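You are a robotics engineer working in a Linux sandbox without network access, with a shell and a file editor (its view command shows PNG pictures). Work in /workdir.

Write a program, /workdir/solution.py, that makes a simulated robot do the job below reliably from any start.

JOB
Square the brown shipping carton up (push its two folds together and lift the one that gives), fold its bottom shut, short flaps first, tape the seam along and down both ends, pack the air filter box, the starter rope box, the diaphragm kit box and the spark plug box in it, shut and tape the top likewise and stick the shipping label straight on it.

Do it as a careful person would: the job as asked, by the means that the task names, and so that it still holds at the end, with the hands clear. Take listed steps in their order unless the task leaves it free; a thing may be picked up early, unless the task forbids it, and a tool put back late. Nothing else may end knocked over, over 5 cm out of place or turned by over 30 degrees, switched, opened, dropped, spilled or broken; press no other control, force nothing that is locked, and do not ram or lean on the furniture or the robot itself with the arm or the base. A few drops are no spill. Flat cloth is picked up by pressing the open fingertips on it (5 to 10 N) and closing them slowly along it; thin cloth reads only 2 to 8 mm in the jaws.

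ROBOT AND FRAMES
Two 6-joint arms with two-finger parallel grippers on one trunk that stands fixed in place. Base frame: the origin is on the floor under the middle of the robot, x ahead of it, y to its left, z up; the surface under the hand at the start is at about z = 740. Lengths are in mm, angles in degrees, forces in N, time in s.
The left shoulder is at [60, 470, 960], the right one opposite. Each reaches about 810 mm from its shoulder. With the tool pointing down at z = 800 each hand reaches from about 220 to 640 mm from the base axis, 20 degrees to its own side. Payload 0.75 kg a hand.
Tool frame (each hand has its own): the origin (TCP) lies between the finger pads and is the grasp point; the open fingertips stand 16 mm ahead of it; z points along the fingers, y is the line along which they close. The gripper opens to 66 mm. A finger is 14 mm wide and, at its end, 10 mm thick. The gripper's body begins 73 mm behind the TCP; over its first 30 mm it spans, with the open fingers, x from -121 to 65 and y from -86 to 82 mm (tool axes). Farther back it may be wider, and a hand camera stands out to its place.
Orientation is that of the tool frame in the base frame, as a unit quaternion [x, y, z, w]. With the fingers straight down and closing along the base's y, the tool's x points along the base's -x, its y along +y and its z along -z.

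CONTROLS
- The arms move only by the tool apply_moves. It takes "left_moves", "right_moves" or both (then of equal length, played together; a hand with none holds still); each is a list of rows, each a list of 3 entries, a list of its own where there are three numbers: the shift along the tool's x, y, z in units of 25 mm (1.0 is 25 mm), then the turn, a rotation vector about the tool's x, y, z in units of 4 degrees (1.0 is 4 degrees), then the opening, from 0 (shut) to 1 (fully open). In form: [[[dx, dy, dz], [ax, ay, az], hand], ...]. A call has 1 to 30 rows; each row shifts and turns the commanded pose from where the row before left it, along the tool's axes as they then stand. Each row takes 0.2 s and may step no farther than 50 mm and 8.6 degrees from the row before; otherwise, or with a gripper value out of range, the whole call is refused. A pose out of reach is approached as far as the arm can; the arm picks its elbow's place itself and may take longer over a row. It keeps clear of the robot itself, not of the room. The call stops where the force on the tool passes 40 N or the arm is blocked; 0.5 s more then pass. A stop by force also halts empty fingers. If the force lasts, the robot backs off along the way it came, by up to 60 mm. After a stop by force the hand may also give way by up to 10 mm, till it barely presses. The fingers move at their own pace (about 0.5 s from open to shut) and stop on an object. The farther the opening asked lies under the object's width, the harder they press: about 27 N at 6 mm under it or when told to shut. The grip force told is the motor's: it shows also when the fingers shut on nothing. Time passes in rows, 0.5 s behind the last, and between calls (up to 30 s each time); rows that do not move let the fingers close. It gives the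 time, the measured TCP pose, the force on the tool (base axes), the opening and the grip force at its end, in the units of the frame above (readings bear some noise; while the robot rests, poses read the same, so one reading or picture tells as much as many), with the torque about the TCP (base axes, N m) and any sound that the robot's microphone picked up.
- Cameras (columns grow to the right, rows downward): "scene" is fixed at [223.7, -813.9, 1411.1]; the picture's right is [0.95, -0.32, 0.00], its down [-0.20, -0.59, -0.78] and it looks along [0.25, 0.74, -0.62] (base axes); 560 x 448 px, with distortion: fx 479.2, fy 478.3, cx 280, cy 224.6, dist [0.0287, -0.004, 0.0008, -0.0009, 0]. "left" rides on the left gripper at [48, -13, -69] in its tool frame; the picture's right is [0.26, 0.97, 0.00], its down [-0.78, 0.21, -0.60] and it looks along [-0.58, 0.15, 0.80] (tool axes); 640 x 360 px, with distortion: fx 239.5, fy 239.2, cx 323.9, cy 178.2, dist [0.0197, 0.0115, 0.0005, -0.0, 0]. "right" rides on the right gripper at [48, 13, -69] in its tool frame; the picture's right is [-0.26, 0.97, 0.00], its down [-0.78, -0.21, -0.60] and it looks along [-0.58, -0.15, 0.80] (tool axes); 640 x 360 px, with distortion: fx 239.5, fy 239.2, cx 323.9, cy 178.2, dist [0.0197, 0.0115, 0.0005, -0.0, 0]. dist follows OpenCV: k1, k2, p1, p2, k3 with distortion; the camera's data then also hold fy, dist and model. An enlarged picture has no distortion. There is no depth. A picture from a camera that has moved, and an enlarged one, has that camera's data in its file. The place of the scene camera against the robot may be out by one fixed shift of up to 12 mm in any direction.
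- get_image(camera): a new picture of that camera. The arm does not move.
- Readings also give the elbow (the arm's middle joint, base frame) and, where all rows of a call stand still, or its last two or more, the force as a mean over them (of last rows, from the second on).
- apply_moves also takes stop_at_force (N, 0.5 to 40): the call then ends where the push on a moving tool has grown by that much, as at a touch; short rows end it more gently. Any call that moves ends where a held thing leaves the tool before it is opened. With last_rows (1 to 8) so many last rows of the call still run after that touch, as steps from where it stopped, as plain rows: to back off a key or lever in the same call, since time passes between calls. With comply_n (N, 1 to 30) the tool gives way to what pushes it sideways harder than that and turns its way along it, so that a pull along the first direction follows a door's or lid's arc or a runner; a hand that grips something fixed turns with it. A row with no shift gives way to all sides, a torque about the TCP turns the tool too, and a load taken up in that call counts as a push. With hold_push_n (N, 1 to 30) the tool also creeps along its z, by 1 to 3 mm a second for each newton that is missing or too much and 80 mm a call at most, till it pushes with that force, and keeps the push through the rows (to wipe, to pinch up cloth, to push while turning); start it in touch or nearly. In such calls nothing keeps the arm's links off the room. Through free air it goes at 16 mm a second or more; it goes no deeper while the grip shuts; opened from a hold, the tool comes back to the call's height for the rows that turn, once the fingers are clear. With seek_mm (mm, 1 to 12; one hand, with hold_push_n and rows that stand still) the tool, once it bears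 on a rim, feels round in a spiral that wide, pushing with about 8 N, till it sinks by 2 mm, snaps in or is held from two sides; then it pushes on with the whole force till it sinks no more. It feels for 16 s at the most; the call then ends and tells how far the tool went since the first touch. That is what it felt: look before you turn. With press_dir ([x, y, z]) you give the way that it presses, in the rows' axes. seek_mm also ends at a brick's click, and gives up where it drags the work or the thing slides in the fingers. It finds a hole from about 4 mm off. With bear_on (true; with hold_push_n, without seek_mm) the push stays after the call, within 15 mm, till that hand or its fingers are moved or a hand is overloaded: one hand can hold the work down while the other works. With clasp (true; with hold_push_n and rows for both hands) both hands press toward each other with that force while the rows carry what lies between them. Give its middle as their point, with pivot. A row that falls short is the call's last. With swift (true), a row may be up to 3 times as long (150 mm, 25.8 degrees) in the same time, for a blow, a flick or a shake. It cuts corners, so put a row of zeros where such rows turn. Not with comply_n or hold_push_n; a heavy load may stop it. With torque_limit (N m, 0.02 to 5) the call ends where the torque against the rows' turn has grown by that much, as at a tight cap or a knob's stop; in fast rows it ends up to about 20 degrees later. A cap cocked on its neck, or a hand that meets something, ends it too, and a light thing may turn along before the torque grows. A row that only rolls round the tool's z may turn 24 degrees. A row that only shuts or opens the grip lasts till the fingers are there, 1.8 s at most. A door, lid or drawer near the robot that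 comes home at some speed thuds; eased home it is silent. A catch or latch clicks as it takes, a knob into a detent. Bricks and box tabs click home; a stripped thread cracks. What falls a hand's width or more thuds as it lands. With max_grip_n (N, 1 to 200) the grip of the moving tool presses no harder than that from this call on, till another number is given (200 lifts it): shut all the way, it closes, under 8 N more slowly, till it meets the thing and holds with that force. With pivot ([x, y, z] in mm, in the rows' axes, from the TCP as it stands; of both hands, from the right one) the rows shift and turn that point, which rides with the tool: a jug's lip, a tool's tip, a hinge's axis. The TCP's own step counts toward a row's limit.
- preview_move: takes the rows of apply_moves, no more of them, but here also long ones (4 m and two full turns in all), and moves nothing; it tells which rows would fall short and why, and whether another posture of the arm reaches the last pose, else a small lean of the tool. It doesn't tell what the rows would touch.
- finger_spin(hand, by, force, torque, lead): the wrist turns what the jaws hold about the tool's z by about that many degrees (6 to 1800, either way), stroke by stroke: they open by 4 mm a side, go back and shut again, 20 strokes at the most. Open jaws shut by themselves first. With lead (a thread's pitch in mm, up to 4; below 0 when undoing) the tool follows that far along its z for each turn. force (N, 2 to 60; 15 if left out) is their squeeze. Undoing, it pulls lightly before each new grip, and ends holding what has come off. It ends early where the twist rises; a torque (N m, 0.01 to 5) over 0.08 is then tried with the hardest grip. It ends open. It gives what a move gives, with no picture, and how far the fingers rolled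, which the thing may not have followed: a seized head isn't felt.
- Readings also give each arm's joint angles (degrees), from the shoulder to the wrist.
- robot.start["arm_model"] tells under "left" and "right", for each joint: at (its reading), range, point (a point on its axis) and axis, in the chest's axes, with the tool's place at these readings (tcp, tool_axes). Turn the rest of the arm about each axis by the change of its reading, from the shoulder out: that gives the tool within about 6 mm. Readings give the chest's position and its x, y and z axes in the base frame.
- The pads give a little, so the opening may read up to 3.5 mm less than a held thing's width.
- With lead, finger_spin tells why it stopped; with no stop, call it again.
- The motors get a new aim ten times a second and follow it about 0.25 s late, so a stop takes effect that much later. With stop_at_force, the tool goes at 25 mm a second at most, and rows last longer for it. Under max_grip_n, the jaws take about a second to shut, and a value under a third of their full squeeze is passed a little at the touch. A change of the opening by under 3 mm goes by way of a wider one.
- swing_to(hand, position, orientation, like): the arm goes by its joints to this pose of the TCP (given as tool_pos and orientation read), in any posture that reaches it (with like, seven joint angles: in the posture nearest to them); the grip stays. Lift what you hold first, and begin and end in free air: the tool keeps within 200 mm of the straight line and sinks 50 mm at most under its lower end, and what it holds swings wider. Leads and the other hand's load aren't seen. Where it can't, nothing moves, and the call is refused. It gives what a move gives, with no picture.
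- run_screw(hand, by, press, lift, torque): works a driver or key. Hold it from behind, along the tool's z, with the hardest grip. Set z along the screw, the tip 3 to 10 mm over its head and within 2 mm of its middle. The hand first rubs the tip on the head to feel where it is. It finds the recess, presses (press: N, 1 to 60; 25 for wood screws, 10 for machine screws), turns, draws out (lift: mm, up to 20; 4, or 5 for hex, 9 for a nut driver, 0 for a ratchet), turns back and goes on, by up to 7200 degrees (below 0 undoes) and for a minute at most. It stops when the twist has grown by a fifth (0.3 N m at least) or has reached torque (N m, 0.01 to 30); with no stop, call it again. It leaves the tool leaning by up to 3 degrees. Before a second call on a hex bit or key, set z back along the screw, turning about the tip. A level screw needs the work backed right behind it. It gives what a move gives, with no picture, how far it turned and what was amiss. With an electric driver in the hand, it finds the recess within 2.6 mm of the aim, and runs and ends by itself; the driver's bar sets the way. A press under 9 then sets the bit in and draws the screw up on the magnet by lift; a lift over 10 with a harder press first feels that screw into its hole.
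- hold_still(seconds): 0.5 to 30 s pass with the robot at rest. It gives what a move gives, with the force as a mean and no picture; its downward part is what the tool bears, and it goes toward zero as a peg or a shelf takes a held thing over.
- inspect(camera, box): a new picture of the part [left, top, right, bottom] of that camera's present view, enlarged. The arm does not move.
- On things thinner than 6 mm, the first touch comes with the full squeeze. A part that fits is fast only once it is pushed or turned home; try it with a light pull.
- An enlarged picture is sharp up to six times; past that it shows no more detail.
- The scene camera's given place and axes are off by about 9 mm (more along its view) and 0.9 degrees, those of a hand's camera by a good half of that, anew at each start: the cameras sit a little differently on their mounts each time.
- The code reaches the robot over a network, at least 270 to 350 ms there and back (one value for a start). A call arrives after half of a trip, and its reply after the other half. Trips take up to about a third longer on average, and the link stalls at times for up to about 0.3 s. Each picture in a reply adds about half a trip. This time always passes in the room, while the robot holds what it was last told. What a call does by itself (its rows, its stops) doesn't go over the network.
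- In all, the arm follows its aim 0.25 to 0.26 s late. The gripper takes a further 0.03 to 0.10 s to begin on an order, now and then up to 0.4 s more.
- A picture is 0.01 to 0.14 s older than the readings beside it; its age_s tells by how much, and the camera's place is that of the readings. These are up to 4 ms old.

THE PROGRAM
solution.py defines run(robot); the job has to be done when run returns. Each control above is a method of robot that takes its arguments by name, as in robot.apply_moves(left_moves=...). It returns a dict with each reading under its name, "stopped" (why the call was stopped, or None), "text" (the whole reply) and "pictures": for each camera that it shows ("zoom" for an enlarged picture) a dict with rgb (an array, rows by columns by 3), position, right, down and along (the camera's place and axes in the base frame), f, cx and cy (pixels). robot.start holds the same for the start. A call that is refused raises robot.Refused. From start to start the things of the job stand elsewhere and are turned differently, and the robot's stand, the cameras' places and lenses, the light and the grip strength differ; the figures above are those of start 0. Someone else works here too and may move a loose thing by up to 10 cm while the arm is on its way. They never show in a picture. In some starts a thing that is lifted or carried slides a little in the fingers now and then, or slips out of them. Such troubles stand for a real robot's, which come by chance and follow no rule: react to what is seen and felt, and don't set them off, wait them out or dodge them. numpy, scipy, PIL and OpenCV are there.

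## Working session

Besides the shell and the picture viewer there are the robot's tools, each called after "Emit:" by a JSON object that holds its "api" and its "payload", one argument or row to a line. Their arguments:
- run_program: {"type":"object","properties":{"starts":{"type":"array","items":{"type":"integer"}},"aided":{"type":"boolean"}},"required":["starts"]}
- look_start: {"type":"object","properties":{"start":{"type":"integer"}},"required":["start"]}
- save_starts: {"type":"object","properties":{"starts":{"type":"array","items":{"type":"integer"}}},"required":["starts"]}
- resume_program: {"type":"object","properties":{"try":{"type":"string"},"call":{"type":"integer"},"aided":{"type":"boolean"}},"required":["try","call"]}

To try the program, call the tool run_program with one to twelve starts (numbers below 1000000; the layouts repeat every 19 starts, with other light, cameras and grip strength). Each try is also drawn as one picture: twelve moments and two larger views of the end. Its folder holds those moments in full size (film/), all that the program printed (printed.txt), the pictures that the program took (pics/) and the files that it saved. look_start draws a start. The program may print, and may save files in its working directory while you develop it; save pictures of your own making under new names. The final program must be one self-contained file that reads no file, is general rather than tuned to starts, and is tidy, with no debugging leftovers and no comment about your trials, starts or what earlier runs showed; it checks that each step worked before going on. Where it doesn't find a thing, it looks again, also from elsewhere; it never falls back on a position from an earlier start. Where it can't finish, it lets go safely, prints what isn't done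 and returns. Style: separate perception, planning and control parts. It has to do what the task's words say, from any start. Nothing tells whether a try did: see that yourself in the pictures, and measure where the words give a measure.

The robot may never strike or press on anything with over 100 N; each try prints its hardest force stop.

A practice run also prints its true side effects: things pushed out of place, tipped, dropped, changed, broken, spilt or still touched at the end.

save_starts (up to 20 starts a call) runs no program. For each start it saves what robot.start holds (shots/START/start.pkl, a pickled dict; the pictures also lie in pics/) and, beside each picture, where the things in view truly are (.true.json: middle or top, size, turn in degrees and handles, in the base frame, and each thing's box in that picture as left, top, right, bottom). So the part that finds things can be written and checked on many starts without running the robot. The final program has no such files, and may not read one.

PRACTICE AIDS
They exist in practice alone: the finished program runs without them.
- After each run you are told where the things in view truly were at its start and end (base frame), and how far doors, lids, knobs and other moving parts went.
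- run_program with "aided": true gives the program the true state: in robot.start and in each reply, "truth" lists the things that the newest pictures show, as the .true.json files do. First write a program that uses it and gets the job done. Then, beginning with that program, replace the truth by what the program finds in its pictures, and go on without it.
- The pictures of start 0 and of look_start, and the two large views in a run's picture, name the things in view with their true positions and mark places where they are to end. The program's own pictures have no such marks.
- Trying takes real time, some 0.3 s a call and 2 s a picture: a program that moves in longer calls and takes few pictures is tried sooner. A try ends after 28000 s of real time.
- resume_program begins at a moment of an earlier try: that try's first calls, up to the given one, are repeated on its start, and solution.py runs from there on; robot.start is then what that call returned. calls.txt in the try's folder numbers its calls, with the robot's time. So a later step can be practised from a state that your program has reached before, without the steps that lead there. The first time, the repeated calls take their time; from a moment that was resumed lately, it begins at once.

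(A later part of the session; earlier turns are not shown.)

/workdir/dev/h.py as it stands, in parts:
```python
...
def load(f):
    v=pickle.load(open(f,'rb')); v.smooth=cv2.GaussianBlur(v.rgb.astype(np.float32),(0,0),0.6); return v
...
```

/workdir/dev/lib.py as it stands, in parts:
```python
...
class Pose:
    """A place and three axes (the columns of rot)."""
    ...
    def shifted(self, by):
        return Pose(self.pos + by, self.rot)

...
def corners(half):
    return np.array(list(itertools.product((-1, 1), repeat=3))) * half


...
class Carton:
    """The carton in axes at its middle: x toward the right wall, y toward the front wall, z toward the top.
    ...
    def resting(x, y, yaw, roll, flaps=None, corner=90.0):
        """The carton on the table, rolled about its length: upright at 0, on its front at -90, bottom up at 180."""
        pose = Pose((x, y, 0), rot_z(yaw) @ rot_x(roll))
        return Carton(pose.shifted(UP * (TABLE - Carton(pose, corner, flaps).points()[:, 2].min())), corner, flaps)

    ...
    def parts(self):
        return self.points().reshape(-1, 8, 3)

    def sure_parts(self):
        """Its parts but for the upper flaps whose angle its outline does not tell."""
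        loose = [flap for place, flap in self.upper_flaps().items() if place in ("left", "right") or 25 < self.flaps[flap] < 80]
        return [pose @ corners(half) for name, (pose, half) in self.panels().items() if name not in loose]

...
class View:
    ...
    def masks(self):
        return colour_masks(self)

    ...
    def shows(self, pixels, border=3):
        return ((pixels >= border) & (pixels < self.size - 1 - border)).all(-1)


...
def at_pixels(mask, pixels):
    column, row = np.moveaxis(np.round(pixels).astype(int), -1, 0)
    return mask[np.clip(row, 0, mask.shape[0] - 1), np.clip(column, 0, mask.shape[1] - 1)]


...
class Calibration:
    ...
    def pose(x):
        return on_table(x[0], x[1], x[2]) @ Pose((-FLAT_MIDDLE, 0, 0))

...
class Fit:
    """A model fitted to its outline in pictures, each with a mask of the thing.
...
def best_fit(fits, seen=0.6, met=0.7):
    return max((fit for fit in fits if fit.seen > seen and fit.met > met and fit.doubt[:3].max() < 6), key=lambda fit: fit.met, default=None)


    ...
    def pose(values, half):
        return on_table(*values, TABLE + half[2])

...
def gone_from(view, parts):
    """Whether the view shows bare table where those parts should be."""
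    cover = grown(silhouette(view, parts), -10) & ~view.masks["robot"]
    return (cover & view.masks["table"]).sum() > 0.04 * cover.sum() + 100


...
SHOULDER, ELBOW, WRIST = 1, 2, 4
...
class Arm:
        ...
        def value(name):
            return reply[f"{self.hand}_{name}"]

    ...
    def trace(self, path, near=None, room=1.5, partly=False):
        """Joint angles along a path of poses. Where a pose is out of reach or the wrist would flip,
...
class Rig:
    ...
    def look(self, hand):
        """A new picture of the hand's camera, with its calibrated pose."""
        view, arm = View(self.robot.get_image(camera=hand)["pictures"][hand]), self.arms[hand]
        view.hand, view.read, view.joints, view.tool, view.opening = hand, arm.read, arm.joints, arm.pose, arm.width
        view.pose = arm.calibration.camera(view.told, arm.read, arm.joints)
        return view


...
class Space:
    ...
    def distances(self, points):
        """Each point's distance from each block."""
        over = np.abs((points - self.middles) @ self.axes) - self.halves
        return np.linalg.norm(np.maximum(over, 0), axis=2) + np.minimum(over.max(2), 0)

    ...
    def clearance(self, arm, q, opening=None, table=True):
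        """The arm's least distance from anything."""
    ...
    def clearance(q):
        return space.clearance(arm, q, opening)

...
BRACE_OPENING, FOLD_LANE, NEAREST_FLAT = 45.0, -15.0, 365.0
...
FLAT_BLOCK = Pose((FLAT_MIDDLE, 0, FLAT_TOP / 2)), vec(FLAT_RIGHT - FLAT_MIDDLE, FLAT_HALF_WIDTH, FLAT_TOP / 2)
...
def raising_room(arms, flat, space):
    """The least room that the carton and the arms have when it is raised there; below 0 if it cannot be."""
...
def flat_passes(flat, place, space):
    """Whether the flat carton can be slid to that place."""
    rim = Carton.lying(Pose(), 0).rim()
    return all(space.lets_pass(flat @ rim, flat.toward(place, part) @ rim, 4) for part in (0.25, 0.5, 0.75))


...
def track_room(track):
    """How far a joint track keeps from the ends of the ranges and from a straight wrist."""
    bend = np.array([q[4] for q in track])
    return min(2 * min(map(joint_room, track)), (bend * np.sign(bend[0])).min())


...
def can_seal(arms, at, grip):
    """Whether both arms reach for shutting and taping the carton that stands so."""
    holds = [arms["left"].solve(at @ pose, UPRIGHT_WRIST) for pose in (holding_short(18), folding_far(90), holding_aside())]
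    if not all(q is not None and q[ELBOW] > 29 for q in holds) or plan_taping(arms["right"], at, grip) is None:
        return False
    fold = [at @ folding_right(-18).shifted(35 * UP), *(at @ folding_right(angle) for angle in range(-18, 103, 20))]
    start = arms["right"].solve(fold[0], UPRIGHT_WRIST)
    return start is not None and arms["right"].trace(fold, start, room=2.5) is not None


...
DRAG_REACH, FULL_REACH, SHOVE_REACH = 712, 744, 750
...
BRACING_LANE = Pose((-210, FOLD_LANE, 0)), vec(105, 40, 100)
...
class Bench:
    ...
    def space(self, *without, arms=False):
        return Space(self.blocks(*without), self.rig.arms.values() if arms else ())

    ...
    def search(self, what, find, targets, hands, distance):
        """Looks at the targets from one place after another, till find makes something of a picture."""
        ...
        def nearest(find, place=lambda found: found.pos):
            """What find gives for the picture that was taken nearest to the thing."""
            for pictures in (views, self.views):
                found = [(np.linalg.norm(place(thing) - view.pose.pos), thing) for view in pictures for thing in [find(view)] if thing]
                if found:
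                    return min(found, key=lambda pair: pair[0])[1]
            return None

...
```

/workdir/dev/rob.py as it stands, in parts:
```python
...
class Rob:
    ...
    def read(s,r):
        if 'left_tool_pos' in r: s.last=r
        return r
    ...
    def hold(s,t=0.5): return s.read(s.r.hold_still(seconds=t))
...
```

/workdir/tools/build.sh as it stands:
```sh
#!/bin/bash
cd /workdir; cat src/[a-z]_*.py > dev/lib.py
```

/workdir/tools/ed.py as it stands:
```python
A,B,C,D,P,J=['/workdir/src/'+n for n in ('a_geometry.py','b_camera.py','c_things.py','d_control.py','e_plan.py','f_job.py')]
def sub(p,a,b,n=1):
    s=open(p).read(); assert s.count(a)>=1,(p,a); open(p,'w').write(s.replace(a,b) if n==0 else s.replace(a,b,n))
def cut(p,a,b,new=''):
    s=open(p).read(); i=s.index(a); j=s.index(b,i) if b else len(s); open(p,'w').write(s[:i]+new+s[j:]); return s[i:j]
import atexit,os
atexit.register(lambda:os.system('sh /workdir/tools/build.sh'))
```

```bash
cd /workdir; PYTHONPATH=tools python3 - <<'E'
from ed import *
sub(P,'trace(fold, start, room=2.5)','trace(fold, start)')
E
cp dev/lib.py /tmp/before.py; grep -n ".\{133,\}" src/*.py | wc -l; grep -n ".\{133,\}" src/*.py | sed 's/^src.//' | cut -c1-200
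```

```text
40
a_geometry.py:144:    return pose @ (np.array([(x, y, 0) for x in np.linspace(-1, 1, 5) for y in np.linspace(-1, 1, 3) if max(abs(x), abs(y)) == 1]) * half)
a_geometry.py:298:        square = np.concatenate([np.linspace(a, b, 7) for a, b in (((-1, -1), (1, -1)), ((-1, 1), (1, 1)), ((-1, -1), (-1, 1)), ((1, -1), (1, 1)))])
a_geometry.py:315:        return Carton(self.pose @ Pose(rot=rot_z(180)), self.corner, {(other[wall], end): angle for (wall, end), angle in self.flaps.items()})
c_things.py:65:                return np.concatenate([((view.project(blends @ points) - found) * normals).sum(1) for view, blends, found, normals in matches])
c_things.py:95:    return max((fit for fit in fits if fit.seen > seen and fit.met > met and fit.doubt[:3].max() < 6), key=lambda fit: fit.met, default=None)
c_things.py:119:                fit = best_fit([Fit([(view, blob)], lambda values: [pose(values, half) @ corners(half)], (*place[:2], yaw), (30, 30, 40),
c_things.py:120:                                    (max(reach, 8), max(reach / 2, 5), 4), 1 + reach / 12) for yaw in (0, 45, 90, 135)], seen=0.5, met=0.6)
c_things.py:164:        covered = [(at_pixels(red, pixels) & view.shows(pixels)).mean() for pixels in (view.project(pose @ spine) for pose in poses)]
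c_things.py:179:                                                      np.select((red, view.masks["table"], view.masks["carton"]), (-1.0, -2.0, 0.5)))])
c_things.py:196:        place = max((place for place in places if np.hypot(*(place - near)[:2]) < 400), key=functools.partial(overlap, rest), default=near)
c_things.py:204:    fit = best_fit([Fit([(view, view.masks["red"]) for view in views], lambda values: [on_table(*values) @ rest @ part for part in (handle, hub)[:count]],
c_things.py:317:        clear = (view.shows(pair) & ~at_pixels(view.masks["robot"], pair)).all(0) & (sight @ normal > 0.3 * np.linalg.norm(sight, axis=1))
c_things.py:336:            shown = view.shows(pixels) & (sight @ view.pose.rot[:, 2] > 100) & (np.linalg.norm(sight, axis=2) < -2.6 * sight[..., 2])
e_plan.py:189:        q = arm.solve(looking_at(arm.hand, target, distance, azimuth + turn, min(dip + tilt, 89), roll, high), UPRIGHT_WRIST, room=5)
e_plan.py:242:    point = on_end_wall(1, corner, np.interp(corner, (20, 50), (152, 138)), np.interp(corner, (0, 20, 50, 90, 120), (2, 4, 7, 5.5, 4.5)))
e_plan.py:277:    shifts = [(dx, dy, turn) for dx, dy, turn in shifts if NEAREST_FLAT <= flat.pos[0] + dx <= 470 and -110 <= flat.pos[1] + dy <= 150
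e_plan.py:353:        poses = [carton.pose @ hold.shifted(back)] + [pose @ hold for pose in [carton.pose] + path[::2]] + [path[-1] @ hold.shifted(back)]
e_plan.py:405:    point = on_flap(Y, angle, np.interp(angle, (0, 45, 90), (64, 62, 74.75 - STRADDLE / 2)), np.interp(angle, (0, 90), (2, 4)), along=-25)
e_plan.py:523:        if track and track_room(track) > 10 and min(q[ELBOW] for q in track) > 36 and min(space.clearance(arm, q, opening) for q in track) > 0:
e_plan.py:529:    """A grip on the fallen gun with the posture to begin in, or None. Only one that lies on its hub is taken from the other side."""
e_plan.py:597:        grip = tip_at(rot_z(turned) @ vec(GRIP_SHIFT * sind(90 + 3 * lean), 0, half[2] - GRIP_DEPTH), rot_z(turned) @ rot_y(lean) @ POINTING_DOWN)
e_plan.py:621:                if all(q is not None and q[WRIST] > 12 and space.clearance(arm, q, box_opening(half), table=False) > 5 for q in track):
e_plan.py:632:    """The shut hand reaches out and presses on the box's top, so many of its heights behind its leading edge that it does not tip."""
e_plan.py:649:    """The first and last pose with which a hand, touching a far box so, best brings it toward the left arm, and its shift; or None."""
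f_job.py:112:                found = [(np.linalg.norm(place(thing) - view.pose.pos), thing) for view in pictures for thing in [find(view)] if thing]
f_job.py:121:            self.boxes[name] = nearest(find, lambda box: box[0].pos) or self.search(f"the {name}", find, lefts[::-1], ("left",), 300)
f_job.py:249:        pose = next(filter(None, (plan_parking(rig.left, half, grip, self.table, free, self.space(), later) for free in areas)), None)
f_job.py:281:        stretches = [(hand, functools.partial(dragging, steady=steady), FULL_REACH, self.drag_box) for steady in (1.4, 1.0, 0.5) for hand in HANDS]
f_job.py:282:        for without, (hand, touching, reach, stroke) in (way for these in (means, stretches) for way in itertools.product(((), ("flat",)), these)):
f_job.py:315:        wished = self.flat.shifted(min(NEAREST_FLAT + 8 - self.flat.pos[0], 0) * X) if distances[names[-1]] > DRAG_REACH + 20 else self.flat
f_job.py:317:        keep_free = [(place @ BRACING_LANE[0], BRACING_LANE[1])] + [(pose @ FLAT_BLOCK[0], FLAT_BLOCK[1] + 12) for pose in (self.flat, place)]
f_job.py:322:            if distances[name] > DRAG_REACH + 20 and place.pos[0] < self.flat.pos[0] - 20 and flat_passes(self.flat, place, self.space("flat")):
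f_job.py:387:        rig.move(**{hand: [starts[hand], (starts[hand], press), (starts[hand], press + pull), (ends[hand], press + pull), ends[hand],
f_job.py:396:            if self.flat.pos[0] > NEAREST_FLAT - 10 and raising_room(self.rig.arms, self.flat, space) > (10 if tries_left == 2 else 4):
f_job.py:428:        change = self.press_folds(front, (0, force, 3, 0, 0), (12, force, 4, 0, 0), (16, 14, 5, 0, 0), (20, 14, 5, 0, 0), lean=lean, step=7) - span
f_job.py:440:            return (corner, np.interp(corner, (20, 32, 44, 56, 100, 135), (12, 8, 5, 4, 5, 7)), np.interp(corner, (20, 32, 44, 56), (5, 4, 2, 0)),
f_job.py:578:            rig.move(left=[at @ holding_short(-20), at @ holding_short(-70).shifted(-40 * X), at @ holding_short(-100).shifted(-90 * X)], step=15)
f_job.py:615:        """Looks at the gun in the hand and gives how far its roller has slid since the last look. If far, it notes how it lies now."""
f_job.py:671:                self.put_gun_down(*planned(plan_standing(arm, self.gun_in_hand, self.gun_home, self.space(arms=True)), "stand the tape gun up"))
f_job.py:808:        first_tilt, skew, last_tilt = planned(plan_taping(self.rig.right, at, self.taping_grip, tilts), "get the tape gun round the carton")
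```

```bash
cd /workdir; PYTHONPATH=tools python3 - <<'E'
from ed import *
sub(P,'''        if track and track_room(track) > 10 and min(q[ELBOW] for q in track) > 36 and min(space.clearance(arm, q, opening) for q in track) > 0:''','''        if (track and track_room(track) > 10 and min(q[ELBOW] for q in track) > 36 and
                min(space.clearance(arm, q, opening) for q in track) > 0):''')
sub(P,'''    """A grip on the fallen gun with the posture to begin in, or None. Only one that lies on its hub is taken from the other side."""''','''    """A grip on the fallen gun with the posture to begin in, or None. One that lies on its hub is taken from the other side."""''')
sub(P,'''    """The shut hand reaches out and presses on the box's top, so many of its heights behind its leading edge that it does not tip."""''','''    """The shut hand reaches out and presses on the box's top, so many of its heights behind its edge that it does not tip."""''')
sub(P,'''    """The first and last pose with which a hand, touching a far box so, best brings it toward the left arm, and its shift; or None."""''','''    """The first and last pose with which a hand that touches a far box so best brings it nearer, and its shift; or None."""''')
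sub(J,'''        """Looks at the gun in the hand and gives how far its roller has slid since the last look. If far, it notes how it lies now."""''','''        """Looks at the gun in the hand and gives how far its roller has slid since the last look. If far, it notes its lie."""''')
sub(J,'''            if distances[name] > DRAG_REACH + 20 and place.pos[0] < self.flat.pos[0] - 20 and flat_passes(self.flat, place, self.space("flat")):''','''            if (distances[name] > DRAG_REACH + 20 and place.pos[0] < self.flat.pos[0] - 20 and
                    flat_passes(self.flat, place, self.space("flat"))):''')
sub(J,'''            if self.flat.pos[0] > NEAREST_FLAT - 10 and raising_room(self.rig.arms, self.flat, space) > (10 if tries_left == 2 else 4):''','''            if (self.flat.pos[0] > NEAREST_FLAT - 10 and
                    raising_room(self.rig.arms, self.flat, space) > (10 if tries_left == 2 else 4)):''')
sub(J,'''wished = self.flat.shifted(min(NEAREST_FLAT + 8 - self.flat.pos[0], 0) * X) if distances[names[-1]] > DRAG_REACH + 20 else self.flat''','''wished = (self.flat.shifted(min(NEAREST_FLAT + 8 - self.flat.pos[0], 0) * X)
                  if distances[names[-1]] > DRAG_REACH + 20 else self.flat)''')
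sub(J,'''self.boxes[name] = nearest(find, lambda box: box[0].pos) or self.search(f"the {name}", find, lefts[::-1], ("left",), 300)''','''self.boxes[name] = (nearest(find, lambda box: box[0].pos) or
                                self.search(f"the {name}", find, lefts[::-1], ("left",), 300))''')
sub(J,'''keep_free = [(place @ BRACING_LANE[0], BRACING_LANE[1])] + [(pose @ FLAT_BLOCK[0], FLAT_BLOCK[1] + 12) for pose in (self.flat, place)]''','''keep_free = ([(place @ BRACING_LANE[0], BRACING_LANE[1])] +
                     [(pose @ FLAT_BLOCK[0], FLAT_BLOCK[1] + 12) for pose in (self.flat, place)])''')
sub(P,'''poses = [carton.pose @ hold.shifted(back)] + [pose @ hold for pose in [carton.pose] + path[::2]] + [path[-1] @ hold.shifted(back)]''','''poses = ([carton.pose @ hold.shifted(back)] + [pose @ hold for pose in [carton.pose] + path[::2]] +
                 [path[-1] @ hold.shifted(back)])''')
sub(C,'''clear = (view.shows(pair) & ~at_pixels(view.masks["robot"], pair)).all(0) & (sight @ normal > 0.3 * np.linalg.norm(sight, axis=1))''','''clear = ((view.shows(pair) & ~at_pixels(view.masks["robot"], pair)).all(0) &
                 (sight @ normal > 0.3 * np.linalg.norm(sight, axis=1)))''')
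sub(C,'''shown = view.shows(pixels) & (sight @ view.pose.rot[:, 2] > 100) & (np.linalg.norm(sight, axis=2) < -2.6 * sight[..., 2])''','''shown = (view.shows(pixels) & (sight @ view.pose.rot[:, 2] > 100) &
                     (np.linalg.norm(sight, axis=2) < -2.6 * sight[..., 2]))''')
E
cat > tools/wrap.py <<'E'
import tokenize,io,glob,ast
W=132
for f in sorted(glob.glob('/workdir/src/*.py')):
  for _ in range(3):
    s=open(f).read(); L=s.split('\n'); stack=[]; cands={}
    toks=list(tokenize.generate_tokens(io.StringIO(s).readline))
    for t,n in zip(toks,toks[1:]):
        if t.type==tokenize.OP and t.string in '([{': stack.append(t.end[1])
        elif t.type==tokenize.OP and t.string in ')]}': stack.pop()
        r=t.end[0]
        if stack and n.start[0]==r and len(L[r-1])>W and n.type not in(tokenize.NL,tokenize.NEWLINE):
            kind=0 if n.string=='for' else 1 if t.string==',' else 1 if n.string=='if' else None
            if kind is not None and t.end[1]<=W and stack[-1]+len(L[r-1])-n.start[1]<=W and not(t.string==',' and n.type==tokenize.NAME and toks[toks.index(n)+1].string in('in',)) :
                cands.setdefault(r,[]).append((len(stack),kind,-t.end[1],n.start[1],stack[-1]))
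    for r,c in cands.items():
        _,_,e,b,ind=min(c); L[r-1]=L[r-1][:-e]+'\n'+' '*ind+L[r-1][b:]
    open(f,'w').write('\n'.join(L))
E
python3 tools/wrap.py; sh tools/build.sh; python3 - <<'E'
import ast
def norm(f):
    t=ast.parse(open(f).read())
    for n in ast.walk(t):
        if isinstance(n,(ast.FunctionDef,ast.ClassDef,ast.Module)) and ast.get_docstring(n): n.body[0].value.value=''
    return ast.dump(t)
print('same code:',norm('/tmp/before.py')==norm('/workdir/dev/lib.py'))
E
grep -c ".\{133,\}" dev/lib.py; diff /tmp/before.py dev/lib.py | grep "^>" | cut -c3-136 | sed 's/^ \{8,\}/    ~/' | head -90
```

```text
same code: True
0
    return pose @ (np.array([(x, y, 0) for x in np.linspace(-1, 1, 5)
    ~for y in np.linspace(-1, 1, 3) if max(abs(x), abs(y)) == 1]) * half)
    ~square = np.concatenate([np.linspace(a, b, 7)
    ~for a, b in (((-1, -1), (1, -1)), ((-1, 1), (1, 1)), ((-1, -1), (-1, 1)), ((1, -1), (1, 1)))])
    ~return Carton(self.pose @ Pose(rot=rot_z(180)), self.corner,
    ~{(other[wall], end): angle for (wall, end), angle in self.flaps.items()})
    ~return np.concatenate([((view.project(blends @ points) - found) * normals).sum(1)
    ~for view, blends, found, normals in matches])
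    return max((fit for fit in fits if fit.seen > seen and fit.met > met and fit.doubt[:3].max() < 6), key=lambda fit: fit.met,
    ~default=None)
    ~fit = best_fit([Fit([(view, blob)], lambda values: [pose(values, half) @ corners(half)], (*place[:2], yaw),
    ~(30, 30, 40),
    ~(max(reach, 8), max(reach / 2, 5), 4), 1 + reach / 12) for yaw in (0, 45, 90, 135)], seen=0.5,
    ~met=0.6)
    ~covered = [(at_pixels(red, pixels) & view.shows(pixels)).mean()
    ~for pixels in (view.project(pose @ spine) for pose in poses)]
    ~np.select((red, view.masks["table"], view.masks["carton"]),
    ~(-1.0, -2.0, 0.5)))])
    ~place = max((place for place in places if np.hypot(*(place - near)[:2]) < 400), key=functools.partial(overlap, rest),
    ~default=near)
    fit = best_fit([Fit([(view, view.masks["red"]) for view in views],
    ~lambda values: [on_table(*values) @ rest @ part for part in (handle, hub)[:count]],
    ~clear = ((view.shows(pair) & ~at_pixels(view.masks["robot"], pair)).all(0) &
    ~(sight @ normal > 0.3 * np.linalg.norm(sight, axis=1)))
    ~shown = (view.shows(pixels) & (sight @ view.pose.rot[:, 2] > 100) &
    ~(np.linalg.norm(sight, axis=2) < -2.6 * sight[..., 2]))
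    ~q = arm.solve(looking_at(arm.hand, target, distance, azimuth + turn, min(dip + tilt, 89), roll, high), UPRIGHT_WRIST,
    ~room=5)
    point = on_end_wall(1, corner, np.interp(corner, (20, 50), (152, 138)),
    ~np.interp(corner, (0, 20, 50, 90, 120), (2, 4, 7, 5.5, 4.5)))
    shifts = [(dx, dy, turn)
    ~for dx, dy, turn in shifts if NEAREST_FLAT <= flat.pos[0] + dx <= 470 and -110 <= flat.pos[1] + dy <= 150
    ~poses = ([carton.pose @ hold.shifted(back)] + [pose @ hold for pose in [carton.pose] + path[::2]] +
    ~[path[-1] @ hold.shifted(back)])
    point = on_flap(Y, angle, np.interp(angle, (0, 45, 90), (64, 62, 74.75 - STRADDLE / 2)), np.interp(angle, (0, 90), (2, 4)),
    ~along=-25)
    ~if (track and track_room(track) > 10 and min(q[ELBOW] for q in track) > 36 and
    ~min(space.clearance(arm, q, opening) for q in track) > 0):
    """A grip on the fallen gun with the posture to begin in, or None. One that lies on its hub is taken from the other side."""
    ~grip = tip_at(rot_z(turned) @ vec(GRIP_SHIFT * sind(90 + 3 * lean), 0, half[2] - GRIP_DEPTH),
    ~rot_z(turned) @ rot_y(lean) @ POINTING_DOWN)
    ~if all(q is not None and q[WRIST] > 12 and space.clearance(arm, q, box_opening(half), table=False) > 5
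    ~for q in track):
    """The shut hand reaches out and presses on the box's top, so many of its heights behind its edge that it does not tip."""
    """The first and last pose with which a hand that touches a far box so best brings it nearer, and its shift; or None."""
    ~found = [(np.linalg.norm(place(thing) - view.pose.pos), thing) for view in pictures
    ~for thing in [find(view)] if thing]
    ~self.boxes[name] = (nearest(find, lambda box: box[0].pos) or
    ~self.search(f"the {name}", find, lefts[::-1], ("left",), 300))
    ~pose = next(filter(None, (plan_parking(rig.left, half, grip, self.table, free, self.space(), later) for free in areas)),
    ~None)
    ~stretches = [(hand, functools.partial(dragging, steady=steady), FULL_REACH, self.drag_box) for steady in (1.4, 1.0, 0.5)
    ~for hand in HANDS]
    ~for without, (hand, touching, reach, stroke) in (way for these in (means, stretches)
    ~for way in itertools.product(((), ("flat",)), these)):
    ~wished = (self.flat.shifted(min(NEAREST_FLAT + 8 - self.flat.pos[0], 0) * X)
    ~if distances[names[-1]] > DRAG_REACH + 20 else self.flat)
    ~keep_free = ([(place @ BRACING_LANE[0], BRACING_LANE[1])] +
    ~[(pose @ FLAT_BLOCK[0], FLAT_BLOCK[1] + 12) for pose in (self.flat, place)])
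    ~if (distances[name] > DRAG_REACH + 20 and place.pos[0] < self.flat.pos[0] - 20 and
    ~flat_passes(self.flat, place, self.space("flat"))):
    ~rig.move(**{hand: [starts[hand], (starts[hand], press), (starts[hand], press + pull), (ends[hand], press + pull),
    ~ends[hand],
    ~if (self.flat.pos[0] > NEAREST_FLAT - 10 and
    ~raising_room(self.rig.arms, self.flat, space) > (10 if tries_left == 2 else 4)):
    ~change = self.press_folds(front, (0, force, 3, 0, 0), (12, force, 4, 0, 0), (16, 14, 5, 0, 0), (20, 14, 5, 0, 0), lean=lean,
    ~step=7) - span
    ~return (corner, np.interp(corner, (20, 32, 44, 56, 100, 135), (12, 8, 5, 4, 5, 7)),
    ~np.interp(corner, (20, 32, 44, 56), (5, 4, 2, 0)),
    ~rig.move(left=[at @ holding_short(-20), at @ holding_short(-70).shifted(-40 * X),
    ~at @ holding_short(-100).shifted(-90 * X)], step=15)
    ~"""Looks at the gun in the hand and gives how far its roller has slid since the last look. If far, it notes its lie."""
    ~self.put_gun_down(*planned(plan_standing(arm, self.gun_in_hand, self.gun_home, self.space(arms=True)),
    ~"stand the tape gun up"))
    ~first_tilt, skew, last_tilt = planned(plan_taping(self.rig.right, at, self.taping_grip, tilts),
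    ~"get the tape gun round the carton")
```

```bash
cd /workdir; python3 - <<'E'
import re
f='src/c_things.py'; s=open(f).read()
a=s.index('                fit = best_fit([Fit([(view, blob)], lambda values: [pose(values, half)'); b=s.index('                if fit:',a)
s=s[:a]+'''                fit = best_fit([Fit([(view, blob)], lambda values: [pose(values, half) @ corners(half)], (*place[:2], yaw),
                                    (30, 30, 40), (max(reach, 8), max(reach / 2, 5), 4), 1 + reach / 12)
                                for yaw in (0, 45, 90, 135)], seen=0.5, met=0.6)
'''+s[b:]
open(f,'w').write(s)
E
sh tools/build.sh; python3 - <<'E'
import ast
def norm(f):
    t=ast.parse(open(f).read())
    for n in ast.walk(t):
        if isinstance(n,(ast.FunctionDef,ast.ClassDef,ast.Module)) and ast.get_docstring(n): n.body[0].value.value=''
    return ast.dump(t)
print('same code:',norm('/tmp/before.py')==norm('/workdir/dev/lib.py'))
E
cd dev; python3 - <<'E'
from h import *
for roll in (0,180,-90):
    c=Carton.resting(420,-28,-62,roll,Carton(Pose()).flaps); p=c.sure_parts()
    v=load('/workdir/runs/079_start97/views/0984.view'); print(roll,len(p),gone_from(v,p),gone_from(v,c.parts()))
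E
cd ..; cp dev/lib.py solution.py; cp solution.py dev/finals/v2.py
```

```text
same code: True
0 10 True True
180 10 True True
-90 10 True True
```

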